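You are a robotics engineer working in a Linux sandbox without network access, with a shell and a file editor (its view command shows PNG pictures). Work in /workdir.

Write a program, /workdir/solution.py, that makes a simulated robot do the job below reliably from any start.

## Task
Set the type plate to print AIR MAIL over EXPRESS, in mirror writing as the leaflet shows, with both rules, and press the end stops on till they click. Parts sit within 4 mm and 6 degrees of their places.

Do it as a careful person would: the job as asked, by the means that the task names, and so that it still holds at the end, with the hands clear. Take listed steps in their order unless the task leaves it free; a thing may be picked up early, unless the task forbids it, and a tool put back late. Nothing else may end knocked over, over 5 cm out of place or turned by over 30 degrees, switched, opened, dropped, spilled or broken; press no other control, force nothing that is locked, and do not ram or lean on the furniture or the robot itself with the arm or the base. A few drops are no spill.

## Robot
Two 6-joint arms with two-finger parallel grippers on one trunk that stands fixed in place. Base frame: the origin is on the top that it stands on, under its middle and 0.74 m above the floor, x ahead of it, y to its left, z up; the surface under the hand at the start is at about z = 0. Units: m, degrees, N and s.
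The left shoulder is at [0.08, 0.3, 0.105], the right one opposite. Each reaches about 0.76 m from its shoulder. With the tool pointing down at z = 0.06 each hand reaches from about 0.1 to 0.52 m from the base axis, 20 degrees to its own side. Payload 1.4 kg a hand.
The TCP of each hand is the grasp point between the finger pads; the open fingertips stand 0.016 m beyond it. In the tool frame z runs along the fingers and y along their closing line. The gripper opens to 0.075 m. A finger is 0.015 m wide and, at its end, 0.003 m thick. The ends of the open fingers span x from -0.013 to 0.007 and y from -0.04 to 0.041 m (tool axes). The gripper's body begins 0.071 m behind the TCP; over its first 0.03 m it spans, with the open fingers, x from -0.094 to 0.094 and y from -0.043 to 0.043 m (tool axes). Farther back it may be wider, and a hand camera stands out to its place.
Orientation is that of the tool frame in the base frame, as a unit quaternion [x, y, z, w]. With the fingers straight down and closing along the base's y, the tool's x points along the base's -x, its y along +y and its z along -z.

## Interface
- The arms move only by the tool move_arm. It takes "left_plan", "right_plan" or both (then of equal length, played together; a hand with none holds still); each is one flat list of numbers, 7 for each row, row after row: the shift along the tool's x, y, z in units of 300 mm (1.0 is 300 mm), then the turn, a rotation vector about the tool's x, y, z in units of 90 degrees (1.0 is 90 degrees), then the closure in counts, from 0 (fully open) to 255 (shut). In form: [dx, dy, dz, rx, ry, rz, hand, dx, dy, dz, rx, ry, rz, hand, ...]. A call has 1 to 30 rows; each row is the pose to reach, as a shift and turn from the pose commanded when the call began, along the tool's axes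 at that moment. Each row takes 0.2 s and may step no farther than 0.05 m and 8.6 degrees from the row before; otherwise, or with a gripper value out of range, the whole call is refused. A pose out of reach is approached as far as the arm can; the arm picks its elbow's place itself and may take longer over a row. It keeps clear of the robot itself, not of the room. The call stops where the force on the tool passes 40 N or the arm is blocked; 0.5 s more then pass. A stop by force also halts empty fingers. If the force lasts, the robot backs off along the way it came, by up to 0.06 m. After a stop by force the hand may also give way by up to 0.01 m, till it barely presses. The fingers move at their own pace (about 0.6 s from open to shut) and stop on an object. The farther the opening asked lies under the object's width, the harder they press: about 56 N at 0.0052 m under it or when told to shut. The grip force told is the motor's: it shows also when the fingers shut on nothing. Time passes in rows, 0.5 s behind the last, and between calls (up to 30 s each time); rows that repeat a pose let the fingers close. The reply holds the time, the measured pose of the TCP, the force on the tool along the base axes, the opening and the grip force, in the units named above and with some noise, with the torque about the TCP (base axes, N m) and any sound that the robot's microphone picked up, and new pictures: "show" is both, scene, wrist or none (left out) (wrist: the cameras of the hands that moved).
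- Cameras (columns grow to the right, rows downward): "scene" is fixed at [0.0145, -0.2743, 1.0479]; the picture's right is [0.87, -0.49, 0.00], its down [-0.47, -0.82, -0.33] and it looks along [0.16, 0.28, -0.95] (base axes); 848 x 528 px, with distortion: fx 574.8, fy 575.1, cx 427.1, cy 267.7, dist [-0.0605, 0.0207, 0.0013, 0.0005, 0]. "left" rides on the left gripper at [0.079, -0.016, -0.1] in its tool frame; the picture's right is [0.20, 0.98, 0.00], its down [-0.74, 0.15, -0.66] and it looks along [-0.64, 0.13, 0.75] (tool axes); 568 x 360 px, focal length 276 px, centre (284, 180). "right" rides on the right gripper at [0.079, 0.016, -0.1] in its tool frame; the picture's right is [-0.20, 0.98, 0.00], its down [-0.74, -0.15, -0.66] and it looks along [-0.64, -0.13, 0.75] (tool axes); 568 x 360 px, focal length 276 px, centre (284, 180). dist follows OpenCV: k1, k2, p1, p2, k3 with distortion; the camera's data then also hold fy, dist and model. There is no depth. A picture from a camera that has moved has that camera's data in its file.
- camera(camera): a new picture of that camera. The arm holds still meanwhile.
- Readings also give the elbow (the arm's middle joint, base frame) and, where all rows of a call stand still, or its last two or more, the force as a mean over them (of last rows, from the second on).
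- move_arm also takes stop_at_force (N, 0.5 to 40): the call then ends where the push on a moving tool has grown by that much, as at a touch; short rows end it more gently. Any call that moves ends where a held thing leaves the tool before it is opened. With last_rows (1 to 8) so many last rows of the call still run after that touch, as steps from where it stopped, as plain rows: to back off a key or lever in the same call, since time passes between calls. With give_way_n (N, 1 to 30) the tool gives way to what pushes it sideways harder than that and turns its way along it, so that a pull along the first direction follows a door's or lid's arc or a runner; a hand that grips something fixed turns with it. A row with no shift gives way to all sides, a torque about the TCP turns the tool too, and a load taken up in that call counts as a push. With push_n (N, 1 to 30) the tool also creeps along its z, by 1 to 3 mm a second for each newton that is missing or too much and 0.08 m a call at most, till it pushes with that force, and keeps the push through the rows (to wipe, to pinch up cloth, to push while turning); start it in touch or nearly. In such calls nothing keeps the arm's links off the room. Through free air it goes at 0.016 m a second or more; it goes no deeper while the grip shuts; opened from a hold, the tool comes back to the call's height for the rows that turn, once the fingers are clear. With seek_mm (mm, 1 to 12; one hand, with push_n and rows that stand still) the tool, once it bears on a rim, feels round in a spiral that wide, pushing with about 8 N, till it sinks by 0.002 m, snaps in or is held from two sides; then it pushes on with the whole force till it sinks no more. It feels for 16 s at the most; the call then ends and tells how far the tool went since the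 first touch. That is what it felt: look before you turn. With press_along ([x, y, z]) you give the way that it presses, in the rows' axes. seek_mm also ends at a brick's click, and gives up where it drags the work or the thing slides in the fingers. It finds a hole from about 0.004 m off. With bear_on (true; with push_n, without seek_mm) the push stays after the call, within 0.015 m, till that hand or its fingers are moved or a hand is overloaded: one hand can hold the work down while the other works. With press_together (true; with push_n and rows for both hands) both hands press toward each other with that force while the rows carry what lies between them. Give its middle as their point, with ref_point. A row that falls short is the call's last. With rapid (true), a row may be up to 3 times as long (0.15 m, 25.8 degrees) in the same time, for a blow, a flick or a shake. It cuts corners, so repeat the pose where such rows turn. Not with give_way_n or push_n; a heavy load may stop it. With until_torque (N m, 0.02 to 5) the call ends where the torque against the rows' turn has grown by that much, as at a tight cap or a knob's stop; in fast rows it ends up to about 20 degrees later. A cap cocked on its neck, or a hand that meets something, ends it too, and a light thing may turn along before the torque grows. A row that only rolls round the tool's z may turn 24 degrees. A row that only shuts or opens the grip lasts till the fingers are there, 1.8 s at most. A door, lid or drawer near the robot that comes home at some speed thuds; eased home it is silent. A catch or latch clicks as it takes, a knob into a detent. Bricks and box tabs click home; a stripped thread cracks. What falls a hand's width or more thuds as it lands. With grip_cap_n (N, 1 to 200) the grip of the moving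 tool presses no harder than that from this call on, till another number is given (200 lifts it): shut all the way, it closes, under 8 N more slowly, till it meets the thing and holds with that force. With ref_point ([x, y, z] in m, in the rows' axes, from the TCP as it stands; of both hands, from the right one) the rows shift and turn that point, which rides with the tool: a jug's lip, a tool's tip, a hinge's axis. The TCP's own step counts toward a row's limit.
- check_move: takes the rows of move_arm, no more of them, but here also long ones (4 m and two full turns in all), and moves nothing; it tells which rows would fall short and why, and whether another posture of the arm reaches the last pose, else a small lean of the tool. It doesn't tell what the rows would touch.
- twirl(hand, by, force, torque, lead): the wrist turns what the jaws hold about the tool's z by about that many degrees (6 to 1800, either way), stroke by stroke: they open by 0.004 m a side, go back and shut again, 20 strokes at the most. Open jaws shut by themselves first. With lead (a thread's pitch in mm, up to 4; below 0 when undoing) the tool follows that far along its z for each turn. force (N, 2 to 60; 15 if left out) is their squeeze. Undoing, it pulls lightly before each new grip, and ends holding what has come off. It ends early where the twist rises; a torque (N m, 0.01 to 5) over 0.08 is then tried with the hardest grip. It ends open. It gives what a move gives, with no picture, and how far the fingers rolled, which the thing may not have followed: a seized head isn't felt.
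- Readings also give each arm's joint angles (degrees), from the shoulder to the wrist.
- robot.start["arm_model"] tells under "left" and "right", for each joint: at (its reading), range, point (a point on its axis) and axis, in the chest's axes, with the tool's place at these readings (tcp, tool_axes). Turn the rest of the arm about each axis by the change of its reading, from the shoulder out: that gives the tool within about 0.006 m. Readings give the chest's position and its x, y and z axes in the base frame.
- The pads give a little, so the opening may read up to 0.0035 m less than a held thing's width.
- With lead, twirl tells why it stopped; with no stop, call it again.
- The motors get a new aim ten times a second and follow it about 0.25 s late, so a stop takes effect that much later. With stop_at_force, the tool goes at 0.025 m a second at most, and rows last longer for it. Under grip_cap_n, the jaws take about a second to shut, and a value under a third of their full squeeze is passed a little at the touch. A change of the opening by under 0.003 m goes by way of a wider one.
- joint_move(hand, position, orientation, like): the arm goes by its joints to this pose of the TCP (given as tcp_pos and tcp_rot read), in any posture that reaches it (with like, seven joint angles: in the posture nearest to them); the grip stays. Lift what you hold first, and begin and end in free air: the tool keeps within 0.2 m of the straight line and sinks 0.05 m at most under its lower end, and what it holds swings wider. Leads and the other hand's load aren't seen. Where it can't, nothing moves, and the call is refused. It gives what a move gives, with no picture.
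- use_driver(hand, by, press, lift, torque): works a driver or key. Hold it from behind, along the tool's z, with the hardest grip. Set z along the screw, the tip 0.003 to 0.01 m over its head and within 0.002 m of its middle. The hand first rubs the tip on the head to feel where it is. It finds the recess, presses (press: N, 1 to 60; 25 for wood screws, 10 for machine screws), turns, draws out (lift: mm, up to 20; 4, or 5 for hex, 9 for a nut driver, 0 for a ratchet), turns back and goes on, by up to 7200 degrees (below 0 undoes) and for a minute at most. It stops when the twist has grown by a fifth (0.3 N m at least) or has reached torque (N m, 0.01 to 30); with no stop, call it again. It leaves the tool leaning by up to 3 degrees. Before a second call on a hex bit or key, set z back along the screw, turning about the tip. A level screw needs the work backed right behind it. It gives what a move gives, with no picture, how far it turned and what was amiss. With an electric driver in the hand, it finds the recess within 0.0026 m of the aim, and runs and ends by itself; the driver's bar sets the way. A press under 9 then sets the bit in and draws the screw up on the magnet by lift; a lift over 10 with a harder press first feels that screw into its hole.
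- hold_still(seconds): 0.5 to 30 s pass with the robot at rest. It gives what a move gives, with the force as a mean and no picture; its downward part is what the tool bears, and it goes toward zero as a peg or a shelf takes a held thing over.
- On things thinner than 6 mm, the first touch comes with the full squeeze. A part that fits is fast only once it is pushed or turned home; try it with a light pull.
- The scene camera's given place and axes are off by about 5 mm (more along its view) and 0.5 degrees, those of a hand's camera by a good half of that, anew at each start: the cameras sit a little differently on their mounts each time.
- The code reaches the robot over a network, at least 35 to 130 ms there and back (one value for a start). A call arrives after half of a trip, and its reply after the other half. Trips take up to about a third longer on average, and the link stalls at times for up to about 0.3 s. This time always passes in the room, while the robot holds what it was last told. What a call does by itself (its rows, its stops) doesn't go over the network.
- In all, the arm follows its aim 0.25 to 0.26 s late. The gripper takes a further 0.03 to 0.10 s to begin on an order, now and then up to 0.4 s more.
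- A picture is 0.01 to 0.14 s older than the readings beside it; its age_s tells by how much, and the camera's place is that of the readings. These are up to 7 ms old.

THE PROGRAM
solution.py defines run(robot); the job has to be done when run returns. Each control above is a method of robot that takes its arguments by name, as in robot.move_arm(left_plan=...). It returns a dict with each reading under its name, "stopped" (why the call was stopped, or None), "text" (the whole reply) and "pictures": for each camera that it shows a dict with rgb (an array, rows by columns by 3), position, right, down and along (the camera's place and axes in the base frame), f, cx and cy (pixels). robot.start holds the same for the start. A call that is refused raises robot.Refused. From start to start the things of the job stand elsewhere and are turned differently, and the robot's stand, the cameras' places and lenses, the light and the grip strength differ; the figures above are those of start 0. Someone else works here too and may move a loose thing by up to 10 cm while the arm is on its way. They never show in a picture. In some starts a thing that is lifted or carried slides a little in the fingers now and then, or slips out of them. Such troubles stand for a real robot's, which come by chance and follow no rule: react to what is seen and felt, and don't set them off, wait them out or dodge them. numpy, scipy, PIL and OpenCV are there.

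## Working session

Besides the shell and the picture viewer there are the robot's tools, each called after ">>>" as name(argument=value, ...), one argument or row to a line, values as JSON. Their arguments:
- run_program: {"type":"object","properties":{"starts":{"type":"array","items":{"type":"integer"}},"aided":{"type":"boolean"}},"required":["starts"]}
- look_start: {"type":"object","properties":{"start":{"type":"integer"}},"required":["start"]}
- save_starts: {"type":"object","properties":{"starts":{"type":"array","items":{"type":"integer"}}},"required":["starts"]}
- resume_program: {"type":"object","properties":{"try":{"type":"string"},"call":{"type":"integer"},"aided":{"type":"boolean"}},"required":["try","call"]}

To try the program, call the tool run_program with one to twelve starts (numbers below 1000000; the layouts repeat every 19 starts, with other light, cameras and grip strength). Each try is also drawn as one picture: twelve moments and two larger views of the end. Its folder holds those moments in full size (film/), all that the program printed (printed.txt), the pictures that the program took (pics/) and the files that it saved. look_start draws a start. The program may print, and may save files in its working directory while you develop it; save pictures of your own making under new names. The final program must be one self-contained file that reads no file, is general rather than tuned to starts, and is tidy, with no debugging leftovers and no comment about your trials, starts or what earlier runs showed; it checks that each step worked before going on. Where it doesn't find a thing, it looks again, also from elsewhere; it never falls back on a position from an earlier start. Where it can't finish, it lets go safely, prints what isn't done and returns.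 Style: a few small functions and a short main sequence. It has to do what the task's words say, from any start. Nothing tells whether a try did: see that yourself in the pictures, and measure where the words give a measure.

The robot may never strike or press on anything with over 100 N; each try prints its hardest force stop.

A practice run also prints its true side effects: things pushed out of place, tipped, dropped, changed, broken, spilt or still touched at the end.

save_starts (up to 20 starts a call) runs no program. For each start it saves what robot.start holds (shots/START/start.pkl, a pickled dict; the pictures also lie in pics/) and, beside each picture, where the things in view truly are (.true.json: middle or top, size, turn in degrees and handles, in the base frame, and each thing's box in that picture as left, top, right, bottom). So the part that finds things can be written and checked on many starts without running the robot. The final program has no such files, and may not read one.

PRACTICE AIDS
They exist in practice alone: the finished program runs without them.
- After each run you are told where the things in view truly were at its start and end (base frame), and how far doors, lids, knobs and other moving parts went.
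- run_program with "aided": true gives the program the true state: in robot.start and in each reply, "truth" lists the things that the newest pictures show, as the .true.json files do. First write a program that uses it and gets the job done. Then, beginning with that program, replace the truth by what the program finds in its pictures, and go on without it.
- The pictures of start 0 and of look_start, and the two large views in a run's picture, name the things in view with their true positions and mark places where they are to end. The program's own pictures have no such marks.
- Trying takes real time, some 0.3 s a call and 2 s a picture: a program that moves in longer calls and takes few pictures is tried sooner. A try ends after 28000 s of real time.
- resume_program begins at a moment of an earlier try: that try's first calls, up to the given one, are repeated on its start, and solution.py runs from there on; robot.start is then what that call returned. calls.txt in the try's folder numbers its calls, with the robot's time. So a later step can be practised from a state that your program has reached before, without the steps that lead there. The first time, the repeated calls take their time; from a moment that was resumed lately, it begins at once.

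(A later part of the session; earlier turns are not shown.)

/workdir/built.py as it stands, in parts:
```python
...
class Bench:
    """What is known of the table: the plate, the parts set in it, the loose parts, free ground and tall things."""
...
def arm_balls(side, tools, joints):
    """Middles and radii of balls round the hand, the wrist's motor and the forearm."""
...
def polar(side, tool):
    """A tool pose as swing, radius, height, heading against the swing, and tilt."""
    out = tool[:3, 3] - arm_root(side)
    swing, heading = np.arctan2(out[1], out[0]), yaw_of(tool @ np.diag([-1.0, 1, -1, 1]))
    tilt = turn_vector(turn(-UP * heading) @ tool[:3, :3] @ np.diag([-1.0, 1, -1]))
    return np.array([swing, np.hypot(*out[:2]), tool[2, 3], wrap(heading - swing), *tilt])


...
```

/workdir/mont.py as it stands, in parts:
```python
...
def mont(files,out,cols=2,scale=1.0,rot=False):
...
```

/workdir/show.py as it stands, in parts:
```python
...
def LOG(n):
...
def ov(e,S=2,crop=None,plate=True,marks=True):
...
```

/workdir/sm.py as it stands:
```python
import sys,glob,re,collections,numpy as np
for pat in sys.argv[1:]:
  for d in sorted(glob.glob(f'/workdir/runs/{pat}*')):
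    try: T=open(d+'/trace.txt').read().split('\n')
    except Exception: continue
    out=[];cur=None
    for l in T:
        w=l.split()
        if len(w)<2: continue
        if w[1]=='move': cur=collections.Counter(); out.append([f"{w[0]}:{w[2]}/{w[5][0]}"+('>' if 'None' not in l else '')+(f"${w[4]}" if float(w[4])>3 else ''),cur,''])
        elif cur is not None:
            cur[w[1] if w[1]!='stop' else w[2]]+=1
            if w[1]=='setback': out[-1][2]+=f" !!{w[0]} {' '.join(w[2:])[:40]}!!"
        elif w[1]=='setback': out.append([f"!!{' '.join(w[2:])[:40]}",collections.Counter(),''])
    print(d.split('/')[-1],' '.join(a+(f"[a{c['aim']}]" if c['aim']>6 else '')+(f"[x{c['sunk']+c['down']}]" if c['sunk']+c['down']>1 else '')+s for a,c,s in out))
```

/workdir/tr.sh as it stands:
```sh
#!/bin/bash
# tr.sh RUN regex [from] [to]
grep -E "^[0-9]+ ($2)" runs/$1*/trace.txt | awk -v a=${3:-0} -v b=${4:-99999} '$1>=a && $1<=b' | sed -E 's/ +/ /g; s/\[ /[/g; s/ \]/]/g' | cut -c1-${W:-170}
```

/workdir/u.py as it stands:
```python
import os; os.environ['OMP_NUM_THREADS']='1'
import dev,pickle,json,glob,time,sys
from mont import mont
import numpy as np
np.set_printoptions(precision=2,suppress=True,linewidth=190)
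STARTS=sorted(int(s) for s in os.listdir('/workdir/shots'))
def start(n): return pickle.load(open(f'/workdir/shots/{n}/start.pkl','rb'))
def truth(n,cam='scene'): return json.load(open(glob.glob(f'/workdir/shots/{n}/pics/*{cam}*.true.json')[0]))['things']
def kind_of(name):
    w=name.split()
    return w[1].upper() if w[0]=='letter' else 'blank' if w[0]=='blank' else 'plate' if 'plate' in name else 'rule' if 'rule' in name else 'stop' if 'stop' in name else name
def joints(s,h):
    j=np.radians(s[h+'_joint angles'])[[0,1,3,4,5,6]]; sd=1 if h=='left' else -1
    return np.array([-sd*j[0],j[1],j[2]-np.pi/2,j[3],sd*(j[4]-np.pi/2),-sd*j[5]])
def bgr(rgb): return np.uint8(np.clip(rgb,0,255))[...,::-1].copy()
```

>>> run_program(
  starts=[6,11,14,18],
)

```text
start 6: the program ran to its end; ended at 2432 s after 831 calls; force stops 3, the hardest at 40 N; side effects: none; picture: runs/035_start6/film.png
truly, at the start (base frame, m): type plate middle [0.396, -0.24, 0.011], turned -45.0 degrees; letter a type block middle [0.478, -0.063, 0.012], turned 138.0 degrees; letter i type block middle [0.591, -0.373, 0.012], turned 164.0 degrees; letter r type block middle [0.19, -0.143, 0.012], turned -120.0 degrees; blank type block middle [0.587, -0.564, 0.01], turned -107.0 degrees; letter m type block middle [0.522, -0.198, 0.012], turned 116.0 degrees; letter a type block middle [0.339, -0.077, 0.012], turned -58.0 degrees; letter i type block middle [0.398, -0.069, 0.012], turned 157.0 degrees; letter l type block middle [0.141, -0.125, 0.012], turned -64.0 degrees; letter e type block middle [0.597, -0.206, 0.012], turned -38.0 degrees; letter x type block middle [0.281, 0.068, 0.012], turned -65.0 degrees; letter p type block middle [0.278, -0.46, 0.012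], turned 23.0 degrees; letter r type block middle [0.339, -0.388, 0.012], turned 27.0 degrees; letter e type block middle [0.206, -0.252, 0.012], turned -8.0 degrees; letter s type block middle [0.484, -0.398, 0.012], turned 72.0 degrees; letter s type block middle [0.534, -0.491, 0.012], turned -105.0 degrees
truly, at the end (base frame, m): type plate middle [0.396, -0.24, 0.011], turned -45.0 degrees; letter a type block middle [0.398, -0.206, 0.021], turned -46.0 degrees; letter i type block middle [0.459, -0.266, 0.021], turned 135.0 degrees; letter r type block middle [0.19, -0.143, 0.012], turned -120.0 degrees; blank type block middle [0.587, -0.564, 0.01], turned -107.0 degrees; letter m type block middle [0.414, -0.221, 0.021], turned -45.0 degrees; letter a type block middle [0.473, -0.28, 0.021], turned -45.0 degrees; letter i type block middle [0.429, -0.237, 0.019], turned -44.0 degrees; letter l type block middle [0.141, -0.125, 0.012], turned -64.0 degrees; letter e type block middle [0.597, -0.206, 0.012], turned -38.0 degrees; letter x type block middle [0.281, 0.068, 0.012], turned -65.0 degrees; letter p type block middle [0.278, -0.46, 0.012], turned 23.0 degrees; letter r type block middle [0.444, -0.252, 0.021], turned -45.0 degrees; letter e type block middle [0.206, -0.252, 0.012], turned -8.0 degrees; letter s type block middle [0.484, -0.398, 0.012], turned 72.0 degrees; letter s type block middle [0.534, -0.491, 0.012], turned -105.0 degrees
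Setback: the part has slipped out.
Setback: the way is blocked.
Setback: the part is not where it was.
Setback: the part has moved.
Setback: the part is not where it was.
Setback: the part has slid in the fingers.
Setback: the part is not where it was.
Setback: the part has moved.
Setback: the way is blocked.
Setback: no I is found.
Setback: no I is found.
Setback: the way is blocked.
Setback: the way is blocked.
Setback: no I is found.
Setback: no I is found.
Setback: no I is found.
Setback: no I is found.
Setback: no I is found.
Not set: I, L, E, X, P, R, E, S, S, rule, rule, stop, stop

start 11: the program ran to its end; ended at 786 s after 465 calls; force stops 0; side effects: none; picture: runs/035_start11/film.png
truly, at the start (base frame, m): type plate middle [0.431, -0.205, 0.011], turned -45.0 degrees; letter a type block middle [0.547, -0.308, 0.012], turned 6.0 degrees; letter i type block middle [0.31, -0.285, 0.012], turned 112.0 degrees; letter r type block middle [0.504, 0.02, 0.012], turned 153.0 degrees; blank type block middle [0.646, -0.107, 0.01], turned -73.0 degrees; letter m type block middle [0.16, -0.184, 0.012], turned -41.0 degrees; letter a type block middle [0.193, 0.023, 0.012], turned 92.0 degrees; letter i type block middle [0.362, -0.315, 0.012], turned -161.0 degrees; letter l type block middle [0.423, -0.035, 0.012], turned -65.0 degrees; letter e type block middle [0.614, -0.322, 0.012], turned 99.0 degrees; letter x type block middle [0.142, 0.08, 0.012], turned -98.0 degrees; letter p type block middle [0.622, -0.204, 0.012], turned -143.0 degrees; letter r type block middle [0.236, -0.005, 0.012], turned 119.0 degrees; letter e type block middle [0.263, -0.08, 0.012], turned -31.0 degrees; letter s type block middle [0.643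, -0.389, 0.012], turned 99.0 degrees; letter s type block middle [0.488, -0.089, 0.012], turned 20.0 degrees
truly, at the end (base frame, m): type plate middle [0.431, -0.205, 0.011], turned -45.0 degrees; letter a type block middle [0.437, -0.174, 0.021], turned -45.0 degrees; letter i type block middle [0.423, -0.16, 0.021], turned 135.0 degrees; letter r type block middle [0.422, -0.232, 0.021], turned -45.0 degrees; blank type block middle [0.466, -0.202, 0.019], turned 135.0 degrees; letter m type block middle [0.451, -0.188, 0.021], turned -45.0 degrees; letter a type block middle [0.508, -0.245, 0.021], turned -45.0 degrees; letter i type block middle [0.494, -0.23, 0.021], turned 135.0 degrees; letter l type block middle [0.408, -0.146, 0.021], turned -45.0 degrees; letter e type block middle [0.407, -0.218, 0.021], turned -45.0 degrees; letter x type block middle [0.45, -0.26, 0.021], turned 135.0 degrees; letter p type block middle [0.436, -0.246, 0.021], turned -45.0 degrees; letter r type block middle [0.48, -0.216, 0.021], turned -45.0 degrees; letter e type block middle [0.464, -0.274, 0.021], turned -45.0 degrees; letter s type block middle [0.379, -0.19, 0.021], turned -45.0 degrees; letter s type block middle [0.393, -0.204, 0.021], turned -45.0 degrees
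The plate is set.

start 14: the program ran to its end; ended at 829 s after 519 calls; force stops 0; side effects: none; picture: runs/035_start14/film.png
truly, at the start (base frame, m): type plate middle [0.431, -0.205, 0.011], turned -45.0 degrees; letter a type block middle [0.181, 0.06, 0.012], turned -79.0 degrees; letter i type block middle [0.491, -0.092, 0.012], turned -167.0 degrees; letter r type block middle [0.326, -0.33, 0.012], turned 43.0 degrees; blank type block middle [0.666, -0.178, 0.01], turned -58.0 degrees; letter a type block middle [0.16, -0.089, 0.012], turned 42.0 degrees; letter i type block middle [0.553, -0.126, 0.012], turned 120.0 degrees; letter l type block middle [0.353, -0.062, 0.012], turned -41.0 degrees; letter e type block middle [0.542, -0.308, 0.012], turned 41.0 degrees; letter x type block middle [0.296, 0.075, 0.012], turned -111.0 degrees; letter p type block middle [0.6, -0.171, 0.012], turned -139.0 degrees; letter r type block middle [0.196, -0.019, 0.012], turned 23.0 degrees; letter e type block middle [0.336, 0.028, 0.012], turned 10.0 degrees; letter s type block middle [0.652, -0.473, 0.012], turned 57.0 degrees; letter s type block middle [0.532, -0.029, 0.012], turned 115.0 degrees; type rule middle [0.413, 0.057, 0.012], turned -24.0 degrees
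truly, at the end (base frame, m): type plate middle [0.431, -0.205, 0.011], turned -45.0 degrees; letter a type block middle [0.437, -0.174, 0.021], turned -45.0 degrees; letter i type block middle [0.494, -0.231, 0.021], turned 135.0 degrees; letter r type block middle [0.48, -0.216, 0.021], turned -45.0 degrees; blank type block middle [0.466, -0.202, 0.019], turned -45.0 degrees; letter m type block middle [0.452, -0.188, 0.021], turned -45.0 degrees; letter a type block middle [0.508, -0.245, 0.021], turned -45.0 degrees; letter i type block middle [0.423, -0.16, 0.021], turned 135.0 degrees; letter l type block middle [0.409, -0.146, 0.021], turned -45.0 degrees; letter e type block middle [0.408, -0.218, 0.021], turned -45.0 degrees; letter x type block middle [0.45, -0.26, 0.021], turned 135.0 degrees; letter p type block middle [0.436, -0.246, 0.021], turned -45.0 degrees; letter r type block middle [0.422, -0.232, 0.021], turned -45.0 degrees; letter e type block middle [0.464, -0.275, 0.021], turned -45.0 degrees; letter s type block middle [0.379, -0.19, 0.021], turned 135.0 degrees; letter s type block middle [0.393, -0.204, 0.021], turned 135.0 degrees
The plate is set.

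start 18: the program ran to its end; ended at 961 s after 600 calls; force stops 0; side effects: none; picture: runs/035_start18/film.png
truly, at the start (base frame, m): type plate middle [0.431, -0.205, 0.011], turned -45.0 degrees; letter a type block middle [0.2, -0.062, 0.012], turned 98.0 degrees; letter i type block middle [0.305, -0.29, 0.012], turned -84.0 degrees; blank type block middle [0.559, -0.411, 0.01], turned 173.0 degrees; letter m type block middle [0.549, -0.115, 0.012], turned 145.0 degrees; letter a type block middle [0.334, 0.025, 0.012], turned -60.0 degrees; letter i type block middle [0.455, 0.051, 0.012], turned -33.0 degrees; letter l type block middle [0.424, -0.004, 0.012], turned -112.0 degrees; letter e type block middle [0.259, -0.324, 0.012], turned -31.0 degrees; letter x type block middle [0.593, -0.192, 0.012], turned -18.0 degrees; letter p type block middle [0.647, -0.3, 0.012], turned 112.0 degrees; letter r type block middle [0.326, 0.146, 0.012], turned -1.0 degrees; letter e type block middle [0.09, -0.003, 0.012], turned 27.0 degrees; letter s type block middle [0.73, -0.257, 0.012], turned -148.0 degrees; letter s type block middle [0.552, -0.319, 0.012], turned 47.0 degrees; type rule middle [0.153, -0.264, 0.012], turned 123.0 degrees
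truly, at the end (base frame, m): type plate middle [0.431, -0.205, 0.011], turned -45.0 degrees; letter a type block middle [0.508, -0.245, 0.021], turned -45.0 degrees; letter i type block middle [0.494, -0.231, 0.021], turned -45.0 degrees; letter r type block middle [0.422, -0.232, 0.021], turned -45.0 degrees; blank type block middle [0.466, -0.202, 0.019], turned 135.0 degrees; letter m type block middle [0.452, -0.188, 0.021], turned -45.0 degrees; letter a type block middle [0.437, -0.174, 0.021], turned -45.0 degrees; letter i type block middle [0.423, -0.16, 0.021], turned 135.0 degrees; letter l type block middle [0.409, -0.146, 0.021], turned -45.0 degrees; letter e type block middle [0.464, -0.274, 0.021], turned -45.0 degrees; letter x type block middle [0.45, -0.26, 0.021], turned -45.0 degrees; letter p type block middle [0.436, -0.246, 0.021], turned -45.0 degrees; letter r type block middle [0.48, -0.216, 0.021], turned -45.0 degrees; letter e type block middle [0.408, -0.218, 0.021], turned -45.0 degrees; letter s type block middle [0.379, -0.19, 0.021], turned 135.0 degrees; letter s type block middle [0.394, -0.204, 0.021], turned -45.0 degrees
Setback: the part is not the one expected.
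Setback: the part has slid in the fingers.
Setback: the part has moved.
Setback: the hand does not get to the part.
The plate is set.
```

```bash
cd /workdir; python3 sm.py 035
```

```text
035_start11 15:A/r 39:I/r 66:R/r 90:blank/r> 98:blank/r 122:M/r 155:A/r 185:I/r 212:L/l 236:E/r 266:X/r 290:P/r> 299:P/r 300:P/r 301:P/r> 309:P/r 339:R/r> 347:R/r 371:E/r> 379:E/r 403:S/r 430:S/r> 440:S/r 464:rule/r 482:rule/r>$3.08 490:rule/r 511:stop/r 531:stop/r
035_start14 15:A/r 39:I/r 63:R/r 93:blank/r> 101:blank/r 128:M/r> 136:M/r 137:M/r 138:M/r 139:M/r> 147:M/r 174:A/l> 182:A/r 206:I/r> 214:I/r 244:L/r 271:E/r 295:X/r 319:P/r> 327:P/r 328:P/r 329:P/r> 337:P/r 367:R/r 391:E/r 418:S/r> 426:S/r 453:S/r> 461:S/r 485:rule/r[x2] 515:rule/r>$5.59 523:rule/r[x2] 556:stop/r 576:stop/r
035_start18 15:A/r 39:I/r !!40 the part is not the one expected!! 42:I/r> 50:I/r 77:R/r 110:blank/r 137:M/r> 145:M/r 172:A/r> 180:A/r 207:I/r> 215:I/r 242:L/r> 250:L/r 251:L/r 252:L/r> 260:L/r 284:E/r 311:X/r 341:P/r> 349:P/r 376:R/r> 384:R/r 411:E/l> 412:E/l>$3.41 413:E/l>$4.05 414:E/l>$4.41 415:E/l>$5.07 423:E/r 450:S/r !!458 the part has slid in the fingers!! 462:S/r 489:S/r>$7.13 !!493 the part has moved!! 495:S/r>$8.62 !!502 the hand does not get to the part!! 504:S/r>$5.66 512:S/r 539:rule/r 566:rule/r> 575:rule/r 576:rule/r 577:rule/r 578:rule/r 596:stop/r 616:stop/r> 624:stop/r
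035_start6 16:A/r 43:I/r !!49 the part has slipped out!! !!52 the way is blocked!! 54:I/r 81:R/r 105:blank/r !!107 the part is not where it was!! 109:blank/r !!112 the part has moved!! 114:blank/r 115:blank/r !!117 the part is not where it was!! 119:blank/r !!130 the part has slid in the fingers!! 134:blank/r !!136 the part is not where it was!! 138:blank/r !!141 the part has moved!! 143:blank/r 173:M/r> 181:M/r 214:A/r> 222:A/r !!257 the way is blocked!! !!260 no I is found!! !!263 no I is found!! !!267 the way is blocked!! !!271 the way is blocked!! !!274 no I is found!! !!277 no I is found!! !!280 no I is found!! !!283 no I is found!! !!286 no I is found!!
```

```bash
cd /workdir && W=330 ./tr.sh 035_start6 "." 43 58; W=200 ./tr.sh 035_start6 "move|setback|stopped|grip|part" 105 150; W=200 ./tr.sh 035_start6 "stopped|setback" 150; grep -n -i -E "left the tool|thud|sound|stopped" runs/035_start6/texts.txt | cut -c1-260 | head
```

```text
43 move I cost 0.01 right (0.405,-0.060,-25) lean 15 w 28 mid 3 skew 0 spot None
44 part R t=89.9 I(0.405,-0.059,-25) 53 0.98 [-0.4 -0.1 0.5 -0.8 0. 0.7]
45 part R t=91.8 I(0.405,-0.059,-24) 50 0.93 [-0.7 -0.2 0.4 0.2 -0.3 0.1]
46 part R t=93.3 I(0.404,-0.059,-24) 46 0.85 [-0.1 -0.1 -0.5 -0. -0.5 -0.5]
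47 grasp R t=93.3 [-0.3 0. -1.3 0. 0. 0.]
48 grip R t=94.7 -1.00
49 setback the part has slipped out
50 survey plate (0.404,-0.233,-45) A(0.485,-0.053,135) E(0.213,-0.244,-10) E(0.606,-0.200,-35) I(0.599,-0.367,165) L(0.148,-0.117,-65) M(0.530,-0.191,115) N(0.565,-0.307,130) P(0.284,-0.452,25) R(0.346,-0.382,25) R(0.198,-0.135,-120) S(0.541,-0.485,75) S(0.492,-0.392,70) T(0.560,-0.396,-45) X(0.290,0.076,115) blank(0.595,-0.559,
51 stopped R t=98.1 stopped in row 1 (right hand): the held thing left the tool; the commanded pose is now the measured one [-1.8, -1.2, -0.5]
52 setback the way is blocked
53 survey plate (0.404,-0.233,-45) A(0.485,-0.053,135) E(0.213,-0.244,-10) E(0.606,-0.200,-35) I(0.599,-0.367,165) L(0.148,-0.116,-65) M(0.530,-0.192,115) N(0.565,-0.307,130) P(0.284,-0.452,25) R(0.346,-0.382,25) R(0.198,-0.135,-120) S(0.541,-0.485,75) S(0.492,-0.392,70) T(0.560,-0.396,-45) X(0.290,0.076,115) blank(0.595,-0.559,
54 move I cost 0.14 right (0.599,-0.367,-15) lean 25 w 28 mid 3 skew 0 spot None
55 part R t=112.0 I(0.601,-0.364,-15) 51 0.94 [0.6 -0. -0.7 0.5 -0.4 -0.4]
56 part R t=114.0 I(0.601,-0.364,-16) 48 0.92 [-0.7 -0.2 0.2 -0.3 -0.7 -0.4]
57 part R t=115.5 I(0.600,-0.364,-16) 43 0.84 [0.2 -0.6 -0.5 -0.3 -0.5 -0.4]
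58 grasp R t=115.5 [0.4 0. 1.7 0. -0.3 0.]
105 move blank cost 0.01 right (0.333,-0.029,55) lean 15 w 28 mid 3 skew 0 spot None
106 part R t=166.1 blank(0.330,-0.025,-20) 23 0.52 [-0.6 -4.3 4.3 -3.4 -1.6 1.8]
107 setback the part is not where it was
109 move blank cost 0.01 right (0.329,-0.027,-25) lean 15 w 28 mid 3 skew 0 spot None
110 part R t=183.1 blank(0.330,-0.030,-25) 27 0.61 [-2. 1.4 1.8 2.4 -0.1 -4.6]
111 part R t=185.0 blank(0.329,-0.030,-32) 24 0.55 [1. 0.1 2.6 0.3 -0.4 -1.2]
112 setback the part has moved
114 move blank cost 0.09 right (0.329,-0.030,148) lean 15 w 28 mid 3 skew 0 spot None
115 move blank cost 0.11 right (0.329,-0.030,-32) lean 25 w 28 mid 3 skew 0 spot None
116 part R t=203.1 blank(0.331,-0.031,-25) 18 0.41 [4.5 -1.5 -2.5 -0.5 0.2 -0.6]
117 setback the part is not where it was
119 move blank cost 0.35 right (0.329,-0.027,-25) lean 35 w 28 mid 3 skew 0 spot None
120 part R t=221.6 blank(0.333,-0.032,-25) 26 0.59 [1.2 1. 0. 3.7 2.2 -0.8]
121 part R t=223.5 blank(0.334,-0.033,-26) 35 0.80 [-2.4 0.8 4.2 3. -3.1 -1.8]
122 part R t=225.0 blank(0.333,-0.034,-27) 32 0.76 [-4.4 1.3 3.6 1.5 -6.8 -3.5]
123 part R t=226.3 blank(0.331,-0.033,-32) 31 0.70 [-3.3 1.5 3.1 0.2 -5.7 -1.8]
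125 grip R t=227.8 -1.00
130 setback the part has slid in the fingers
134 move blank cost 0.01 right (0.300,-0.315,30) lean 15 w 28 mid 3 skew 0 spot None
135 part R t=257.1 blank(0.302,-0.314,40) 19 0.43 [-0.5 -0.3 -0.8 0.4 0.3 -5.]
136 setback the part is not where it was
138 move blank cost 0.01 right (0.300,-0.317,40) lean 15 w 28 mid 3 skew 0 spot None
139 part R t=269.6 blank(0.301,-0.314,35) 24 0.57 [-2.2 0.8 2.5 1.6 -0.4 -3.8]
140 part R t=271.4 blank(0.300,-0.314,29) 24 0.55 [-3.4 -0.6 4.2 -1. -0.8 -2.1]
141 setback the part has moved
143 move blank cost 0.11 right (0.300,-0.314,29) lean 25 w 28 mid 3 skew 0 spot None
144 part R t=283.7 blank(0.302,-0.314,35) 25 0.57 [-0.8 0.9 0.9 0.5 -0.4 -4.9]
145 part R t=285.6 blank(0.301,-0.313,29) 28 0.64 [3.8 -0.8 -1. 1.7 2.3 1.4]
146 part R t=287.0 blank(0.306,-0.312,31) 29 0.66 [-2.6 1.6 2.5 0.5 -0. -1.2]
148 grip R t=288.6 -1.00
256 stopped L t=629.8 stopped in row 13 (left hand): the force on the tool passed its limit at 40 N (the readings are from after the stop); the commanded pose is now the measured one [0.3, 0.0, -0.1]
257 setback the way is blocked
260 setback no I is found
263 setback no I is found
266 stopped L t=1223.8 stopped in row 13 (left hand): the force on the tool passed its limit at 40 N (the readings are from after the stop); the commanded pose is now the measured one [0.2, 0.3, -0.1]
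267 setback the way is blocked
270 stopped L t=1418.2 stopped in row 15 (left hand): the force on the tool passed its limit at 40 N (the readings are from after the stop); the commanded pose is now the measured one [0.0, 0.1, 0.8]
271 setback the way is blocked
274 setback no I is found
277 setback no I is found
280 setback no I is found
283 setback no I is found
286 setback no I is found
50:50 #51 move_arm time_s: 98.1 | right joints allow a turn about the tool's z of: [60.0, -180.0] | stopped in row 1 (right hand): the held thing left the tool; the commanded pose is now the measured one
300:300 #256 move_arm time_s: 629.8 | left joints allow a turn about the tool's z of: [130.0, -120.0] | stops so far: 1, the hardest at 40 N | stopped in row 13 (left hand): the force on the tool passed its limit at 40 N (the readings are from after the stop);
475:475 #266 move_arm time_s: 1223.8 | left joints allow a turn about the tool's z of: [130.0, -120.0] | stops so far: 2, the hardest at 40 N | stopped in row 13 (left hand): the force on the tool passed its limit at 40 N (the readings are from after the stop)
532:532 #270 move_arm time_s: 1418.2 | left joints allow a turn about the tool's z of: [120.0, -120.0] | stops so far: 3, the hardest at 40 N | stopped in row 15 (left hand): the force on the tool passed its limit at 40 N (the readings are from after the stop)
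```

```bash
cd /workdir && python3 show.py 035_start6 3 1 None -46 -48 106 110 111 121 123 144 146
```

```text
Traceback (most recent call last):
  File "/workdir/show.py", line 49, in <module>
    mont([ov(L[abs(int(i))],float(sys.argv[3]),eval(sys.argv[4]),marks=i[0]!='-') for i in sys.argv[5:]],'v/m.png',int(sys.argv[2]))
          ~~^^^^^^^^^^^^^^^^^^^^^^^^^^^^^^^^^^^^^^^^^^^^^^^^^^^^^^^^^^^^^^^^^^^^^
  File "/workdir/show.py", line 38, in ov
    T=e['tool']; v=vw(e)
                   ~~^^^
  File "/workdir/show.py", line 26, in vw
    def vw(e): T=e['tool']; return View(pic(e),T@e['mount'],e['gains']).without([apply(T,b) for b in hand_bodies(e['opening'])],3)
                                        ~~~^^^
  File "/workdir/show.py", line 24, in pic
    if 'rgb' in e['pic']: return e['pic']
       ^^^^^^^^^^^^^^^^^
TypeError: argument of type 'NoneType' is not iterable
```

View /workdir/v/m.png

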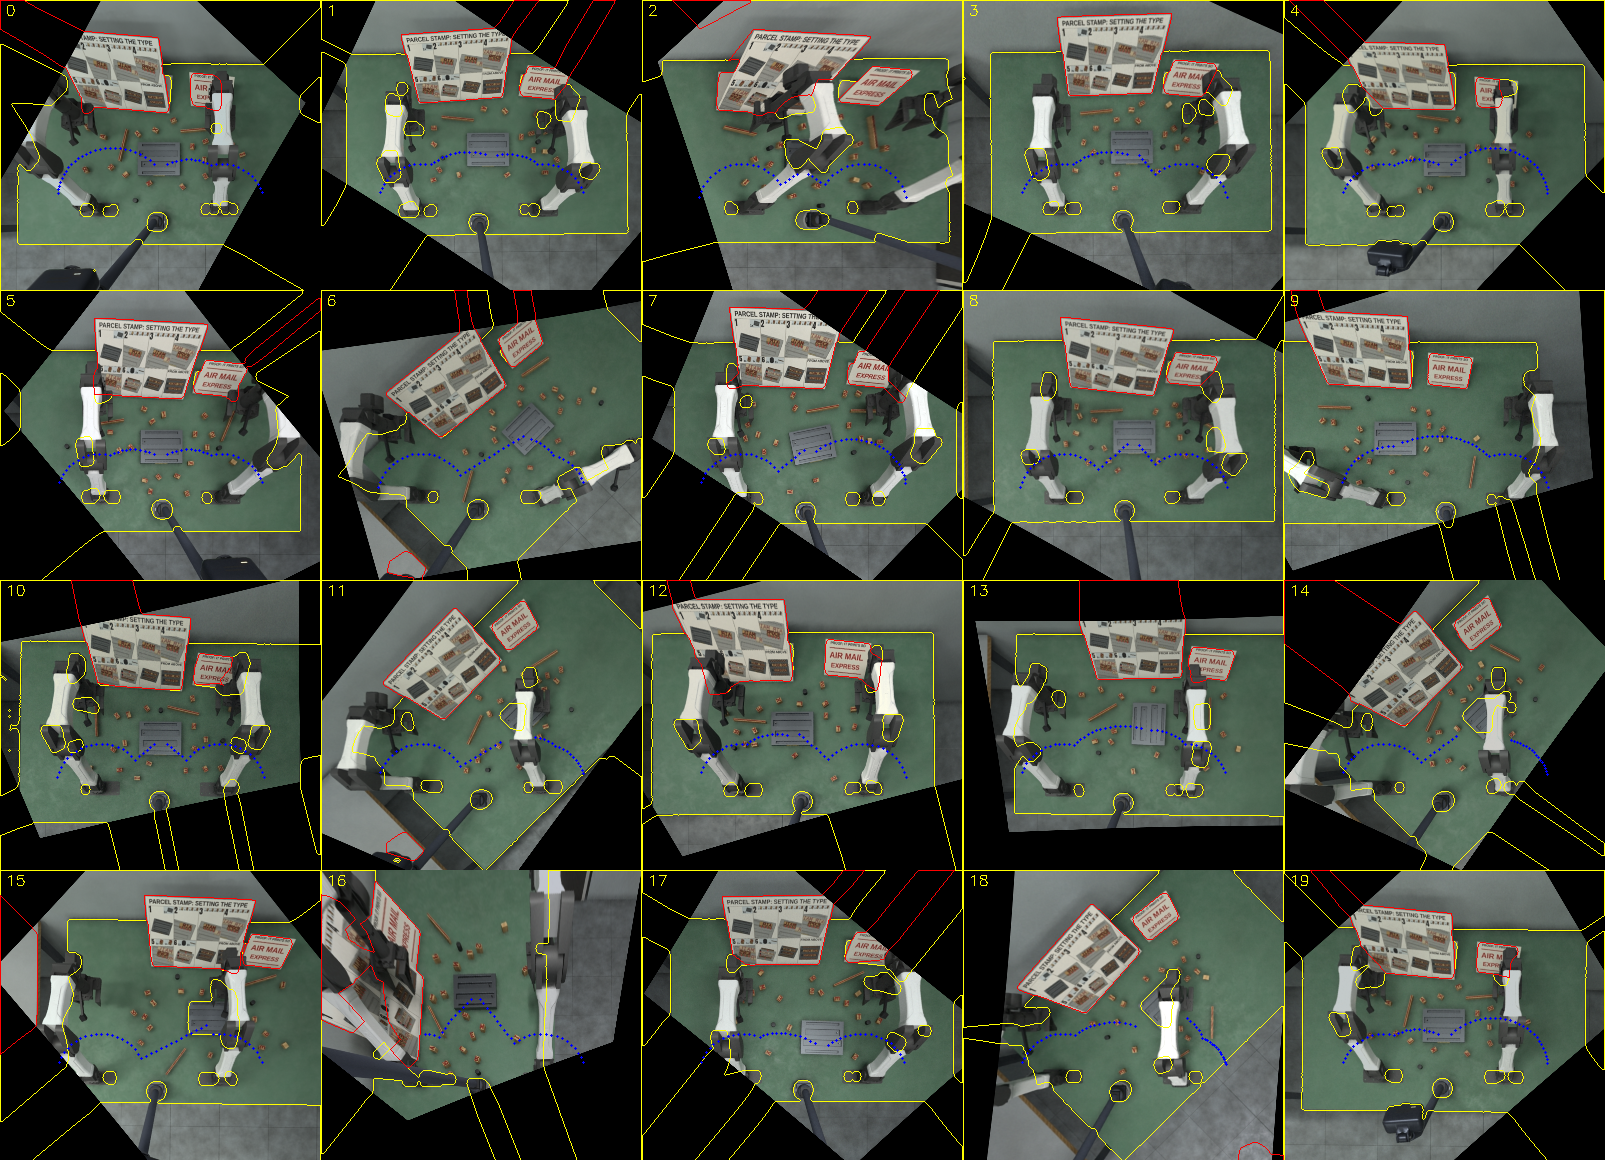

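```bash
cd /workdir && sed -n 42,52p runs/035_start6/texts.txt | cut -c1-200; python3 - <<'E'
from show import *
L=LOG('035_start6'); P=sorted(glob.glob('runs/035_start6/pics/*.png')); i=P.index(L[46]['file']); print(P[i:i+4])
ims=[cv2.imread(p)[:360,:568] for p in P[i:i+2]]+[ov(L[k],1,marks=False) for k in (106,111,123,146)]
mont(ims,'v/m.png',3)
E
```

```text
42 #44 check_move every row is in reach
43 #44 move_arm time_s: 87.1 | right joints allow a turn about the tool's z of: [70.0, -170.0]
44 #44 move_arm time_s: 89.9 | right joints allow a turn about the tool's z of: [50.0, -180.0]
45 #45 move_arm time_s: 91.8 | right joints allow a turn about the tool's z of: [60.0, -180.0]
46 #46 move_arm time_s: 93.3 | right joints allow a turn about the tool's z of: [60.0, -180.0]
47 #48 move_arm time_s: 94.7 | right joints allow a turn about the tool's z of: [60.0, -180.0]
48 #49 move_arm time_s: 96.3 | right joints allow a turn about the tool's z of: [60.0, -180.0]
49 #50 camera taken
50 #51 move_arm time_s: 98.1 | right joints allow a turn about the tool's z of: [60.0, -180.0] | stopped in row 1 (right hand): the held thing left the tool; the commanded pose is now the measured one
51 #53 joint_move time_s: 98.9
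52 #53 move_arm time_s: 101.4 | right joints allow a turn about the tool's z of: [130.0, -130.0]Traceback (most recent call last):
  File "<stdin>", line 2, in <module>
ValueError: '/workdir/runs/035_start6/pics/060_right.png' is not in list
```

View /workdir/v/m.png

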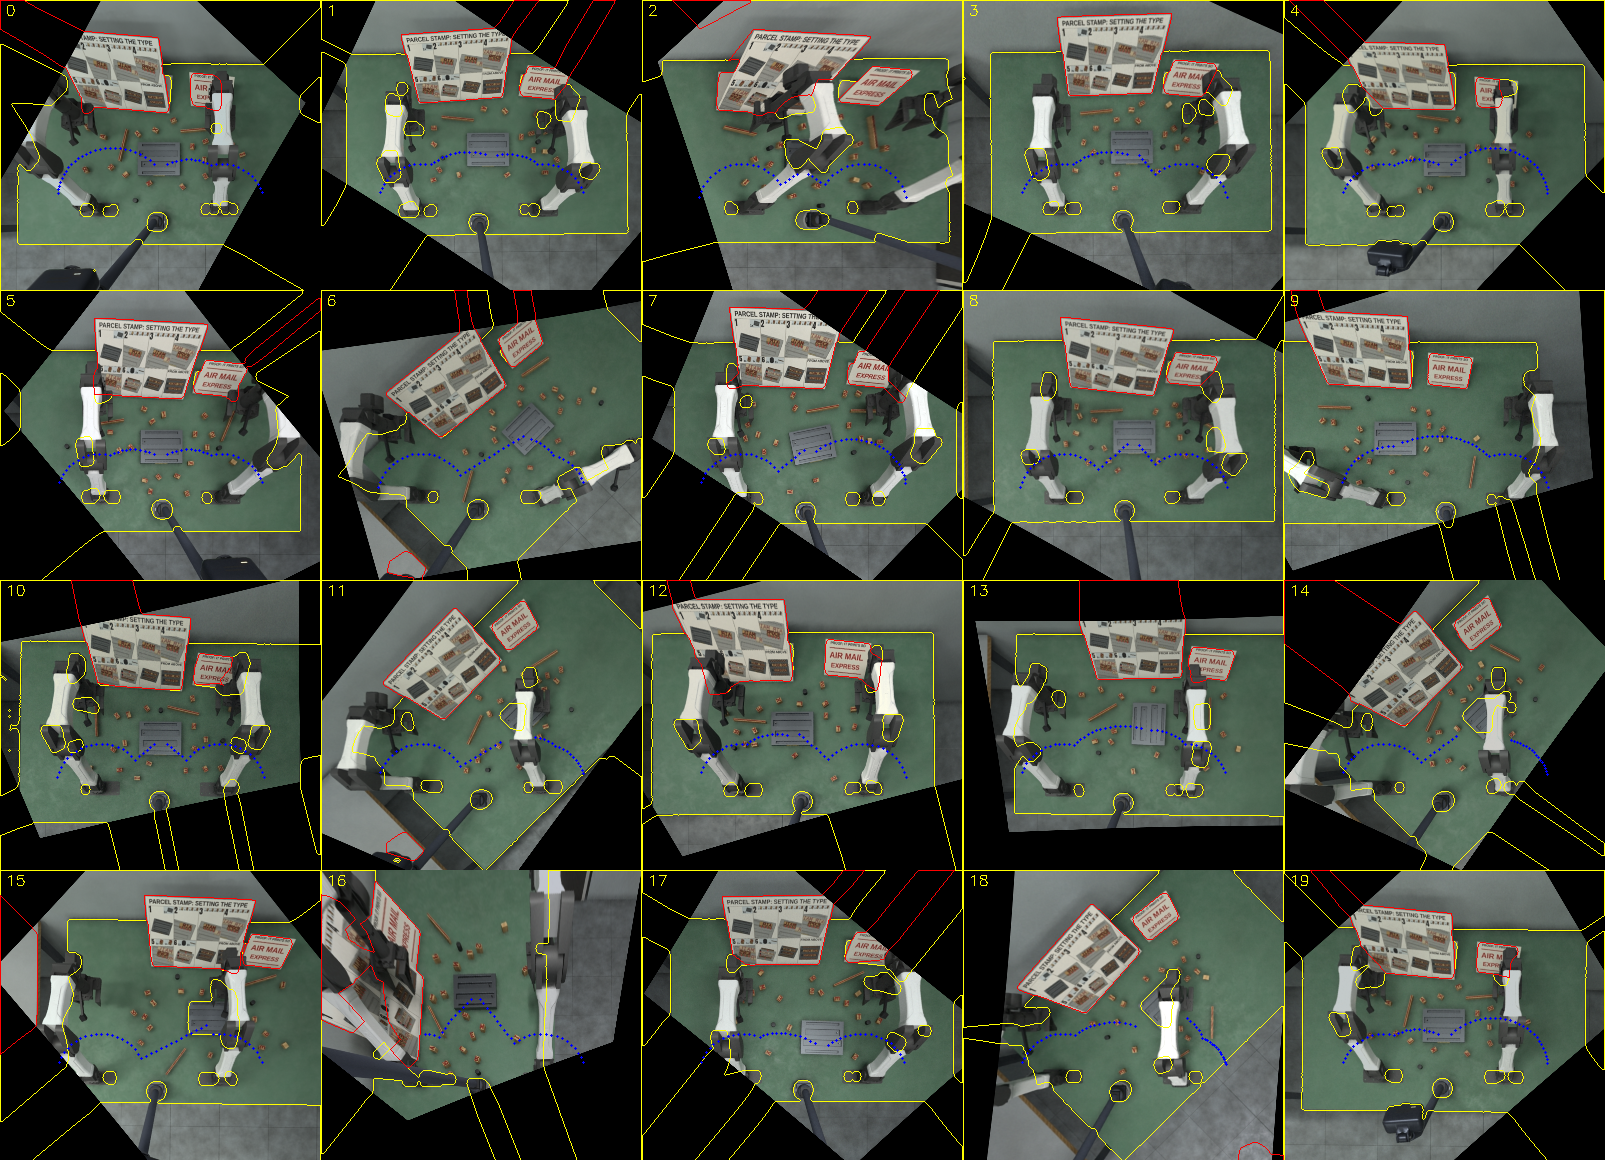

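```bash
cd /workdir && rm v/m.png; python3 - <<'E'
from show import *
L=LOG('035_start6'); P=sorted(glob.glob('/workdir/runs/035_start6/pics/*.png')); i=P.index(L[46]['file']); print(P[i:i+4])
ims=[cv2.imread(p)[:360,:568] for p in P[i:i+2]]+[ov(L[k],1,marks=False) for k in (106,111,123,146)]
mont(ims,'v/m.png',3)
E
ls v/m.png
```

```text
['/workdir/runs/035_start6/pics/060_right.png', '/workdir/runs/035_start6/pics/062_right.png', '/workdir/runs/035_start6/pics/064_scene.png', '/workdir/runs/035_start6/pics/070_scene.png']
v/m.png
```

View /workdir/v/m.png

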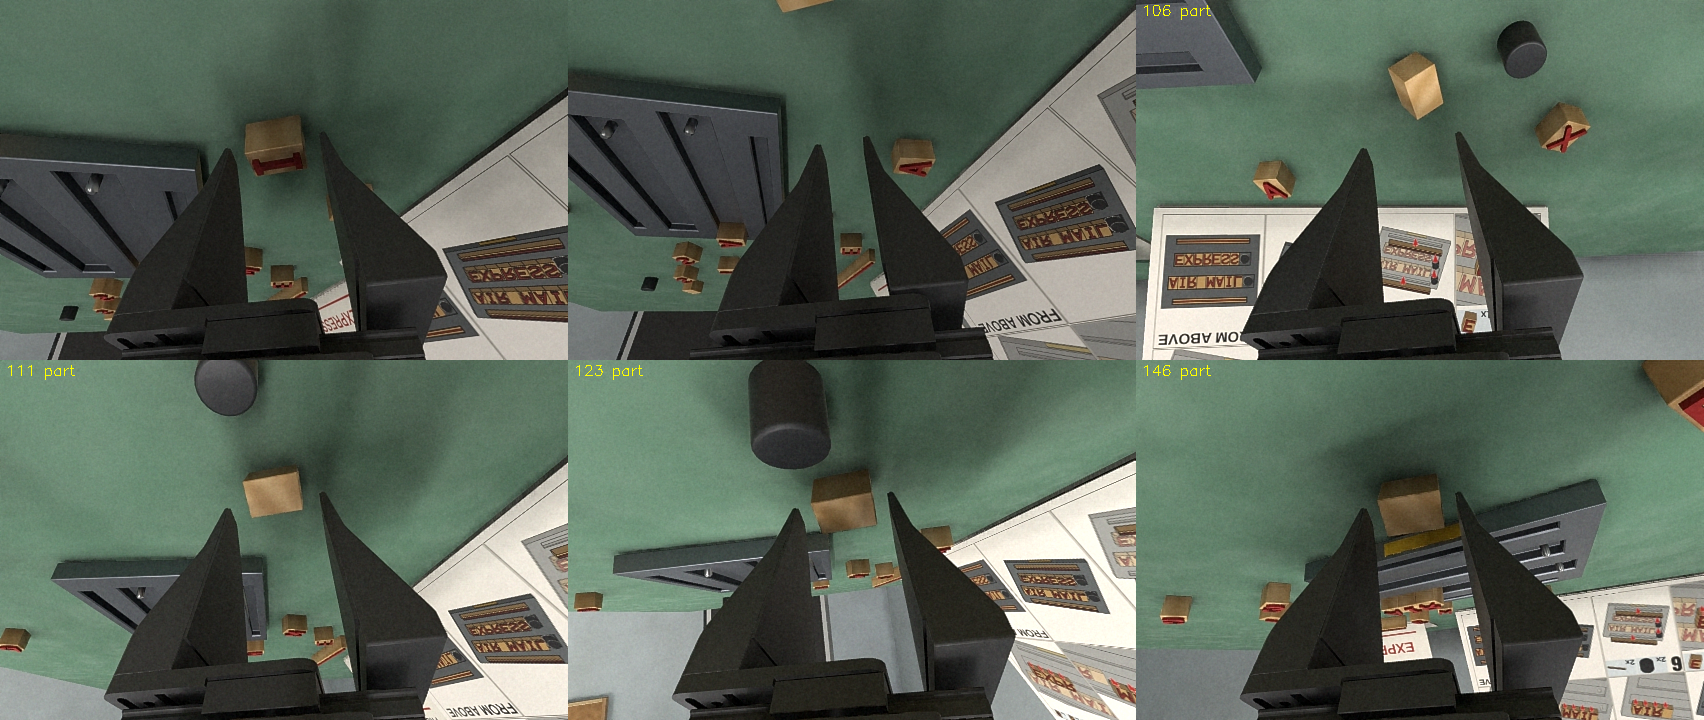

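```bash
cd /workdir && python3 - <<'E'
from show import *
L=LOG('035_start6')
for k in (256,266,270):
    e=L[k]; print(k,np.round(polar(1,e['tool'])*[57.3,1,1,57.3,57.3,57.3,57.3],2),e['tool'][:3,3],np.degrees(e['joints']))
    e2=[x for x in L[:k] if 'tall' in x][-1]; b=Bench(); b.tall_room=e2['tall']/1000.
    print(arm_balls(1,e['tool'],e['joints'])[0].round(2).tolist())
E
W=150 ./tr.sh 035_start18 "." 450 461;  W=150 ./tr.sh 035_start18 "move|part|setback|stopped|grip|held|grasp" 489 512; grep -h "fall short" runs/035_start1[148]/texts.txt | sed -E 's/row [0-9, ]+\(/(/' | cut -c1-150
```

```text
256 [ 21.49   0.31   0.09  -0.11   0.05 -28.96  -0.  ] [0.35 0.41 0.09] [19.41 -9.21 31.22 40.87  2.26 -3.4 ]
[[0.35, 0.41, 0.09], [0.35, 0.41, 0.14], [0.23, 0.37, 0.15], [0.34, 0.41, 0.19], [0.36, 0.41, 0.29], [0.26, 0.38, 0.26], [0.21, 0.36, 0.26]]
266 [ 21.17   0.31   0.1    0.25   0.07 -28.93  -0.  ] [0.35 0.41 0.1 ] [19.02 -9.03 30.9  41.03  2.48 -3.77]
[[0.35, 0.41, 0.1], [0.35, 0.41, 0.14], [0.23, 0.36, 0.15], [0.34, 0.41, 0.19], [0.36, 0.41, 0.29], [0.26, 0.38, 0.26], [0.21, 0.36, 0.26]]
270 [ 15.99   0.34   0.09   0.39  -0.15 -43.55  -0.  ] [0.39 0.39 0.09] [ 13.82 -12.03  40.8   19.43   2.83  -3.64]
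[[0.39, 0.39, 0.09], [0.38, 0.39, 0.14], [0.26, 0.36, 0.11], [0.36, 0.39, 0.18], [0.35, 0.38, 0.28], [0.26, 0.36, 0.24], [0.21, 0.34, 0.24]]
450 move S cost 0.11 right (0.556,-0.321,45) lean 25 w 28 mid 3 skew 0 spot None
451 part R t=648.9 S(0.557,-0.322,45) 55 0.87 [-0.2 0.3 0.3 -0.6 -1. 0.7]
452 part R t=650.8 S(0.556,-0.322,46) 52 0.84 [-0.2 -0.3 0.4 -0.5 -1. -0.5]
453 part R t=652.2 S(0.556,-0.322,46) 51 0.84 [-0. -0.4 -0.2 -0.1 -0.8 0.]
454 grasp R t=652.2 [-0.7 0. -0.1 0. -0.2 0.]
455 grip R t=653.6 -1.00
456 held R t=655.1 [12, 19, 6, 20, 6, 0, 6] 0.74 [2. -0.3 3.6 0. -0. 0.]
457 held R t=658.7 [10, 3, 11, 0, 7, 0, 6] 0.37 [2. -0.4 3.7 0. -0. -0.]
458 setback the part has slid in the fingers
459 survey plate (0.437,-0.207,-46) N(0.598,-0.280,130) S(0.736,-0.260,35) T(0.592,-0.370,-45) rule(0.161,-0.261,-57) rule(0.341,-0.443,-1) stop(0.666
460 held R t=661.7 [21, 21, 20, 0, 3, 0, 5] 0.78 [1.8 -0.2 3.6 0.1 0.1 0.]
461 survey plate (0.437,-0.207,-46) N(0.598,-0.280,130) S(0.736,-0.260,35) S(0.345,-0.314,-0) T(0.592,-0.370,-45) rule(0.161,-0.261,-57) rule(0.341,-0
489 move S cost 7.13 right (0.736,-0.260,35) lean 54 w 28 mid 9 skew 0 spot (0.390,-0.360,-60)
490 part R t=705.9 S(0.736,-0.260,35) 46 0.88 [-0.6 1.7 -0.5 1.3 -0.6 -1.]
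491 part R t=708.0 S(0.735,-0.260,32) 40 0.71 [2.6 2.1 -0.5 0.6 0.9 0.4]
492 part R t=709.4 S(0.736,-0.257,32) 27 0.54 [-2.8 0.2 1.1 -1. -2.7 -1.6]
493 setback the part has moved
495 move S cost 8.62 right (0.736,-0.260,-145) lean 50 w 28 mid 3 skew -15 spot (0.345,-0.315,120)
496 part R t=727.7 S(0.729,-0.259,-150) 43 0.90 [-6.4 1.5 -0.5 0. 0.9 1.3]
497 part R t=729.6 S(0.735,-0.257,-149) 40 0.82 [-1.3 0.6 -0.8 -0.5 -0.1 1.1]
498 part R t=731.0 S(0.736,-0.257,-149) 38 0.79 [-0.5 0.2 -0.1 -0.5 0.2 0.9]
499 part R t=732.2 S(0.736,-0.258,-148) 37 0.76 [-0.1 0.3 -0.4 -0.7 -0.6 0.8]
500 part R t=733.4 S(0.737,-0.258,-147) 40 0.82 [0.5 1.3 -0.6 -0.8 -0.6 0.1]
501 part R t=734.6 S(0.737,-0.259,-148) 38 0.78 [0. 0.4 -0.1 -0.5 -0.4 0.5]
502 setback the hand does not get to the part
504 move S cost 5.66 right (0.736,-0.260,30) lean 50 w 28 mid 9 skew 0 spot (0.345,-0.315,30)
505 part R t=753.5 S(0.731,-0.259,30) 49 0.91 [4.3 -0.8 0.2 0. -0.7 1.7]
506 part R t=755.4 S(0.735,-0.258,32) 42 0.82 [1.2 -0.2 -0.5 0.2 0.3 0.5]
507 part R t=756.8 S(0.736,-0.257,32) 32 0.60 [0.7 -0.2 0.1 0.3 1.4 0.5]
508 grasp R t=756.8 [2.2 0. 0.5 0. 0.1 0.]
509 grip R t=758.1 -1.30
510 held R t=759.7 [16, 9, 9, 0, 9, 0, 0] 0.59 [0. -0.3 -0.1 -0. -0. -0.]
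511 held R t=763.5 [12, 0, 12, 0, 0, 0, 0] 0.44 [-0.1 -0.5 -0.4 -0. 0.1 0.]
512 move S cost 0.01 right (0.346,-0.315,30) lean 15 w 28 mid 3 skew 0 spot None
233 #300 check_move right hand would fall short: (row 9: joint 6 at its end (1 is at the shoulder); short by 0.002 m and 156.0 degrees; another postur
235 #301 check_move right hand would fall short: (row 9: joint 6 at its end (1 is at the shoulder); short by 0.003 m and 156.0 degrees; another postur
120 #137 check_move right hand would fall short: (row 9: joint 6 at its end (1 is at the shoulder); short by 0.002 m and 155.0 degrees; another postur
122 #138 check_move right hand would fall short: (row 9: joint 6 at its end (1 is at the shoulder); short by 0.002 m and 155.0 degrees; another postur
124 #139 check_move right hand would fall short: (row 9: joint 6 at its end (1 is at the shoulder); short by 0.002 m and 154.0 degrees; another postur
292 #328 check_move right hand would fall short: (row 10: joint 6 at its end (1 is at the shoulder); short by 0.024 m and 159.0 degrees; another postu
294 #329 check_move right hand would fall short: (row 10: joint 6 at its end (1 is at the shoulder); short by 0.023 m and 158.0 degrees; another postu
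224 #251 check_move right hand would fall short: (row 9: joint 6 at its end (1 is at the shoulder); short by 0.002 m and 145.0 degrees; another postur
226 #252 check_move right hand would fall short: (row 9: joint 6 at its end (1 is at the shoulder); short by 0.001 m and 145.0 degrees; another postur
362 #412 check_move left hand would fall short: (row 10: the arm would meet the robot's body; short by 0.024 m and 0.0 degrees; another posture of the
364 #413 check_move left hand would fall short: (row 9: joint 6 at its end (1 is at the shoulder); short by 0.039 m and 184.0 degrees; another posture
365 #413 check_move left hand would fall short: (row 10: joint 6 at its end (1 is at the shoulder); short by 0.032 m and 186.0 degrees; another postur
366 #414 check_move left hand would fall short: (row 10: the arm would meet the robot's body; short by 0.035 m and 0.0 degrees; no clear posture reach
368 #415 check_move left hand would fall short: (row 9: joint 6 at its end (1 is at the shoulder); short by 0.03 m and 178.0 degrees; another posture 
528 #576 check_move right hand would fall short: (row 9: joint 6 at its end (1 is at the shoulder); short by 0.003 m and 161.0 degrees; another postur
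530 #577 check_move right hand would fall short: (row 9: joint 6 at its end (1 is at the shoulder); short by 0.003 m and 160.0 degrees; another postur
532 #578 check_move right hand would fall short: (row 9: joint 6 at its end (1 is at the shoulder); short by 0.003 m and 160.0 degrees; another postur
```

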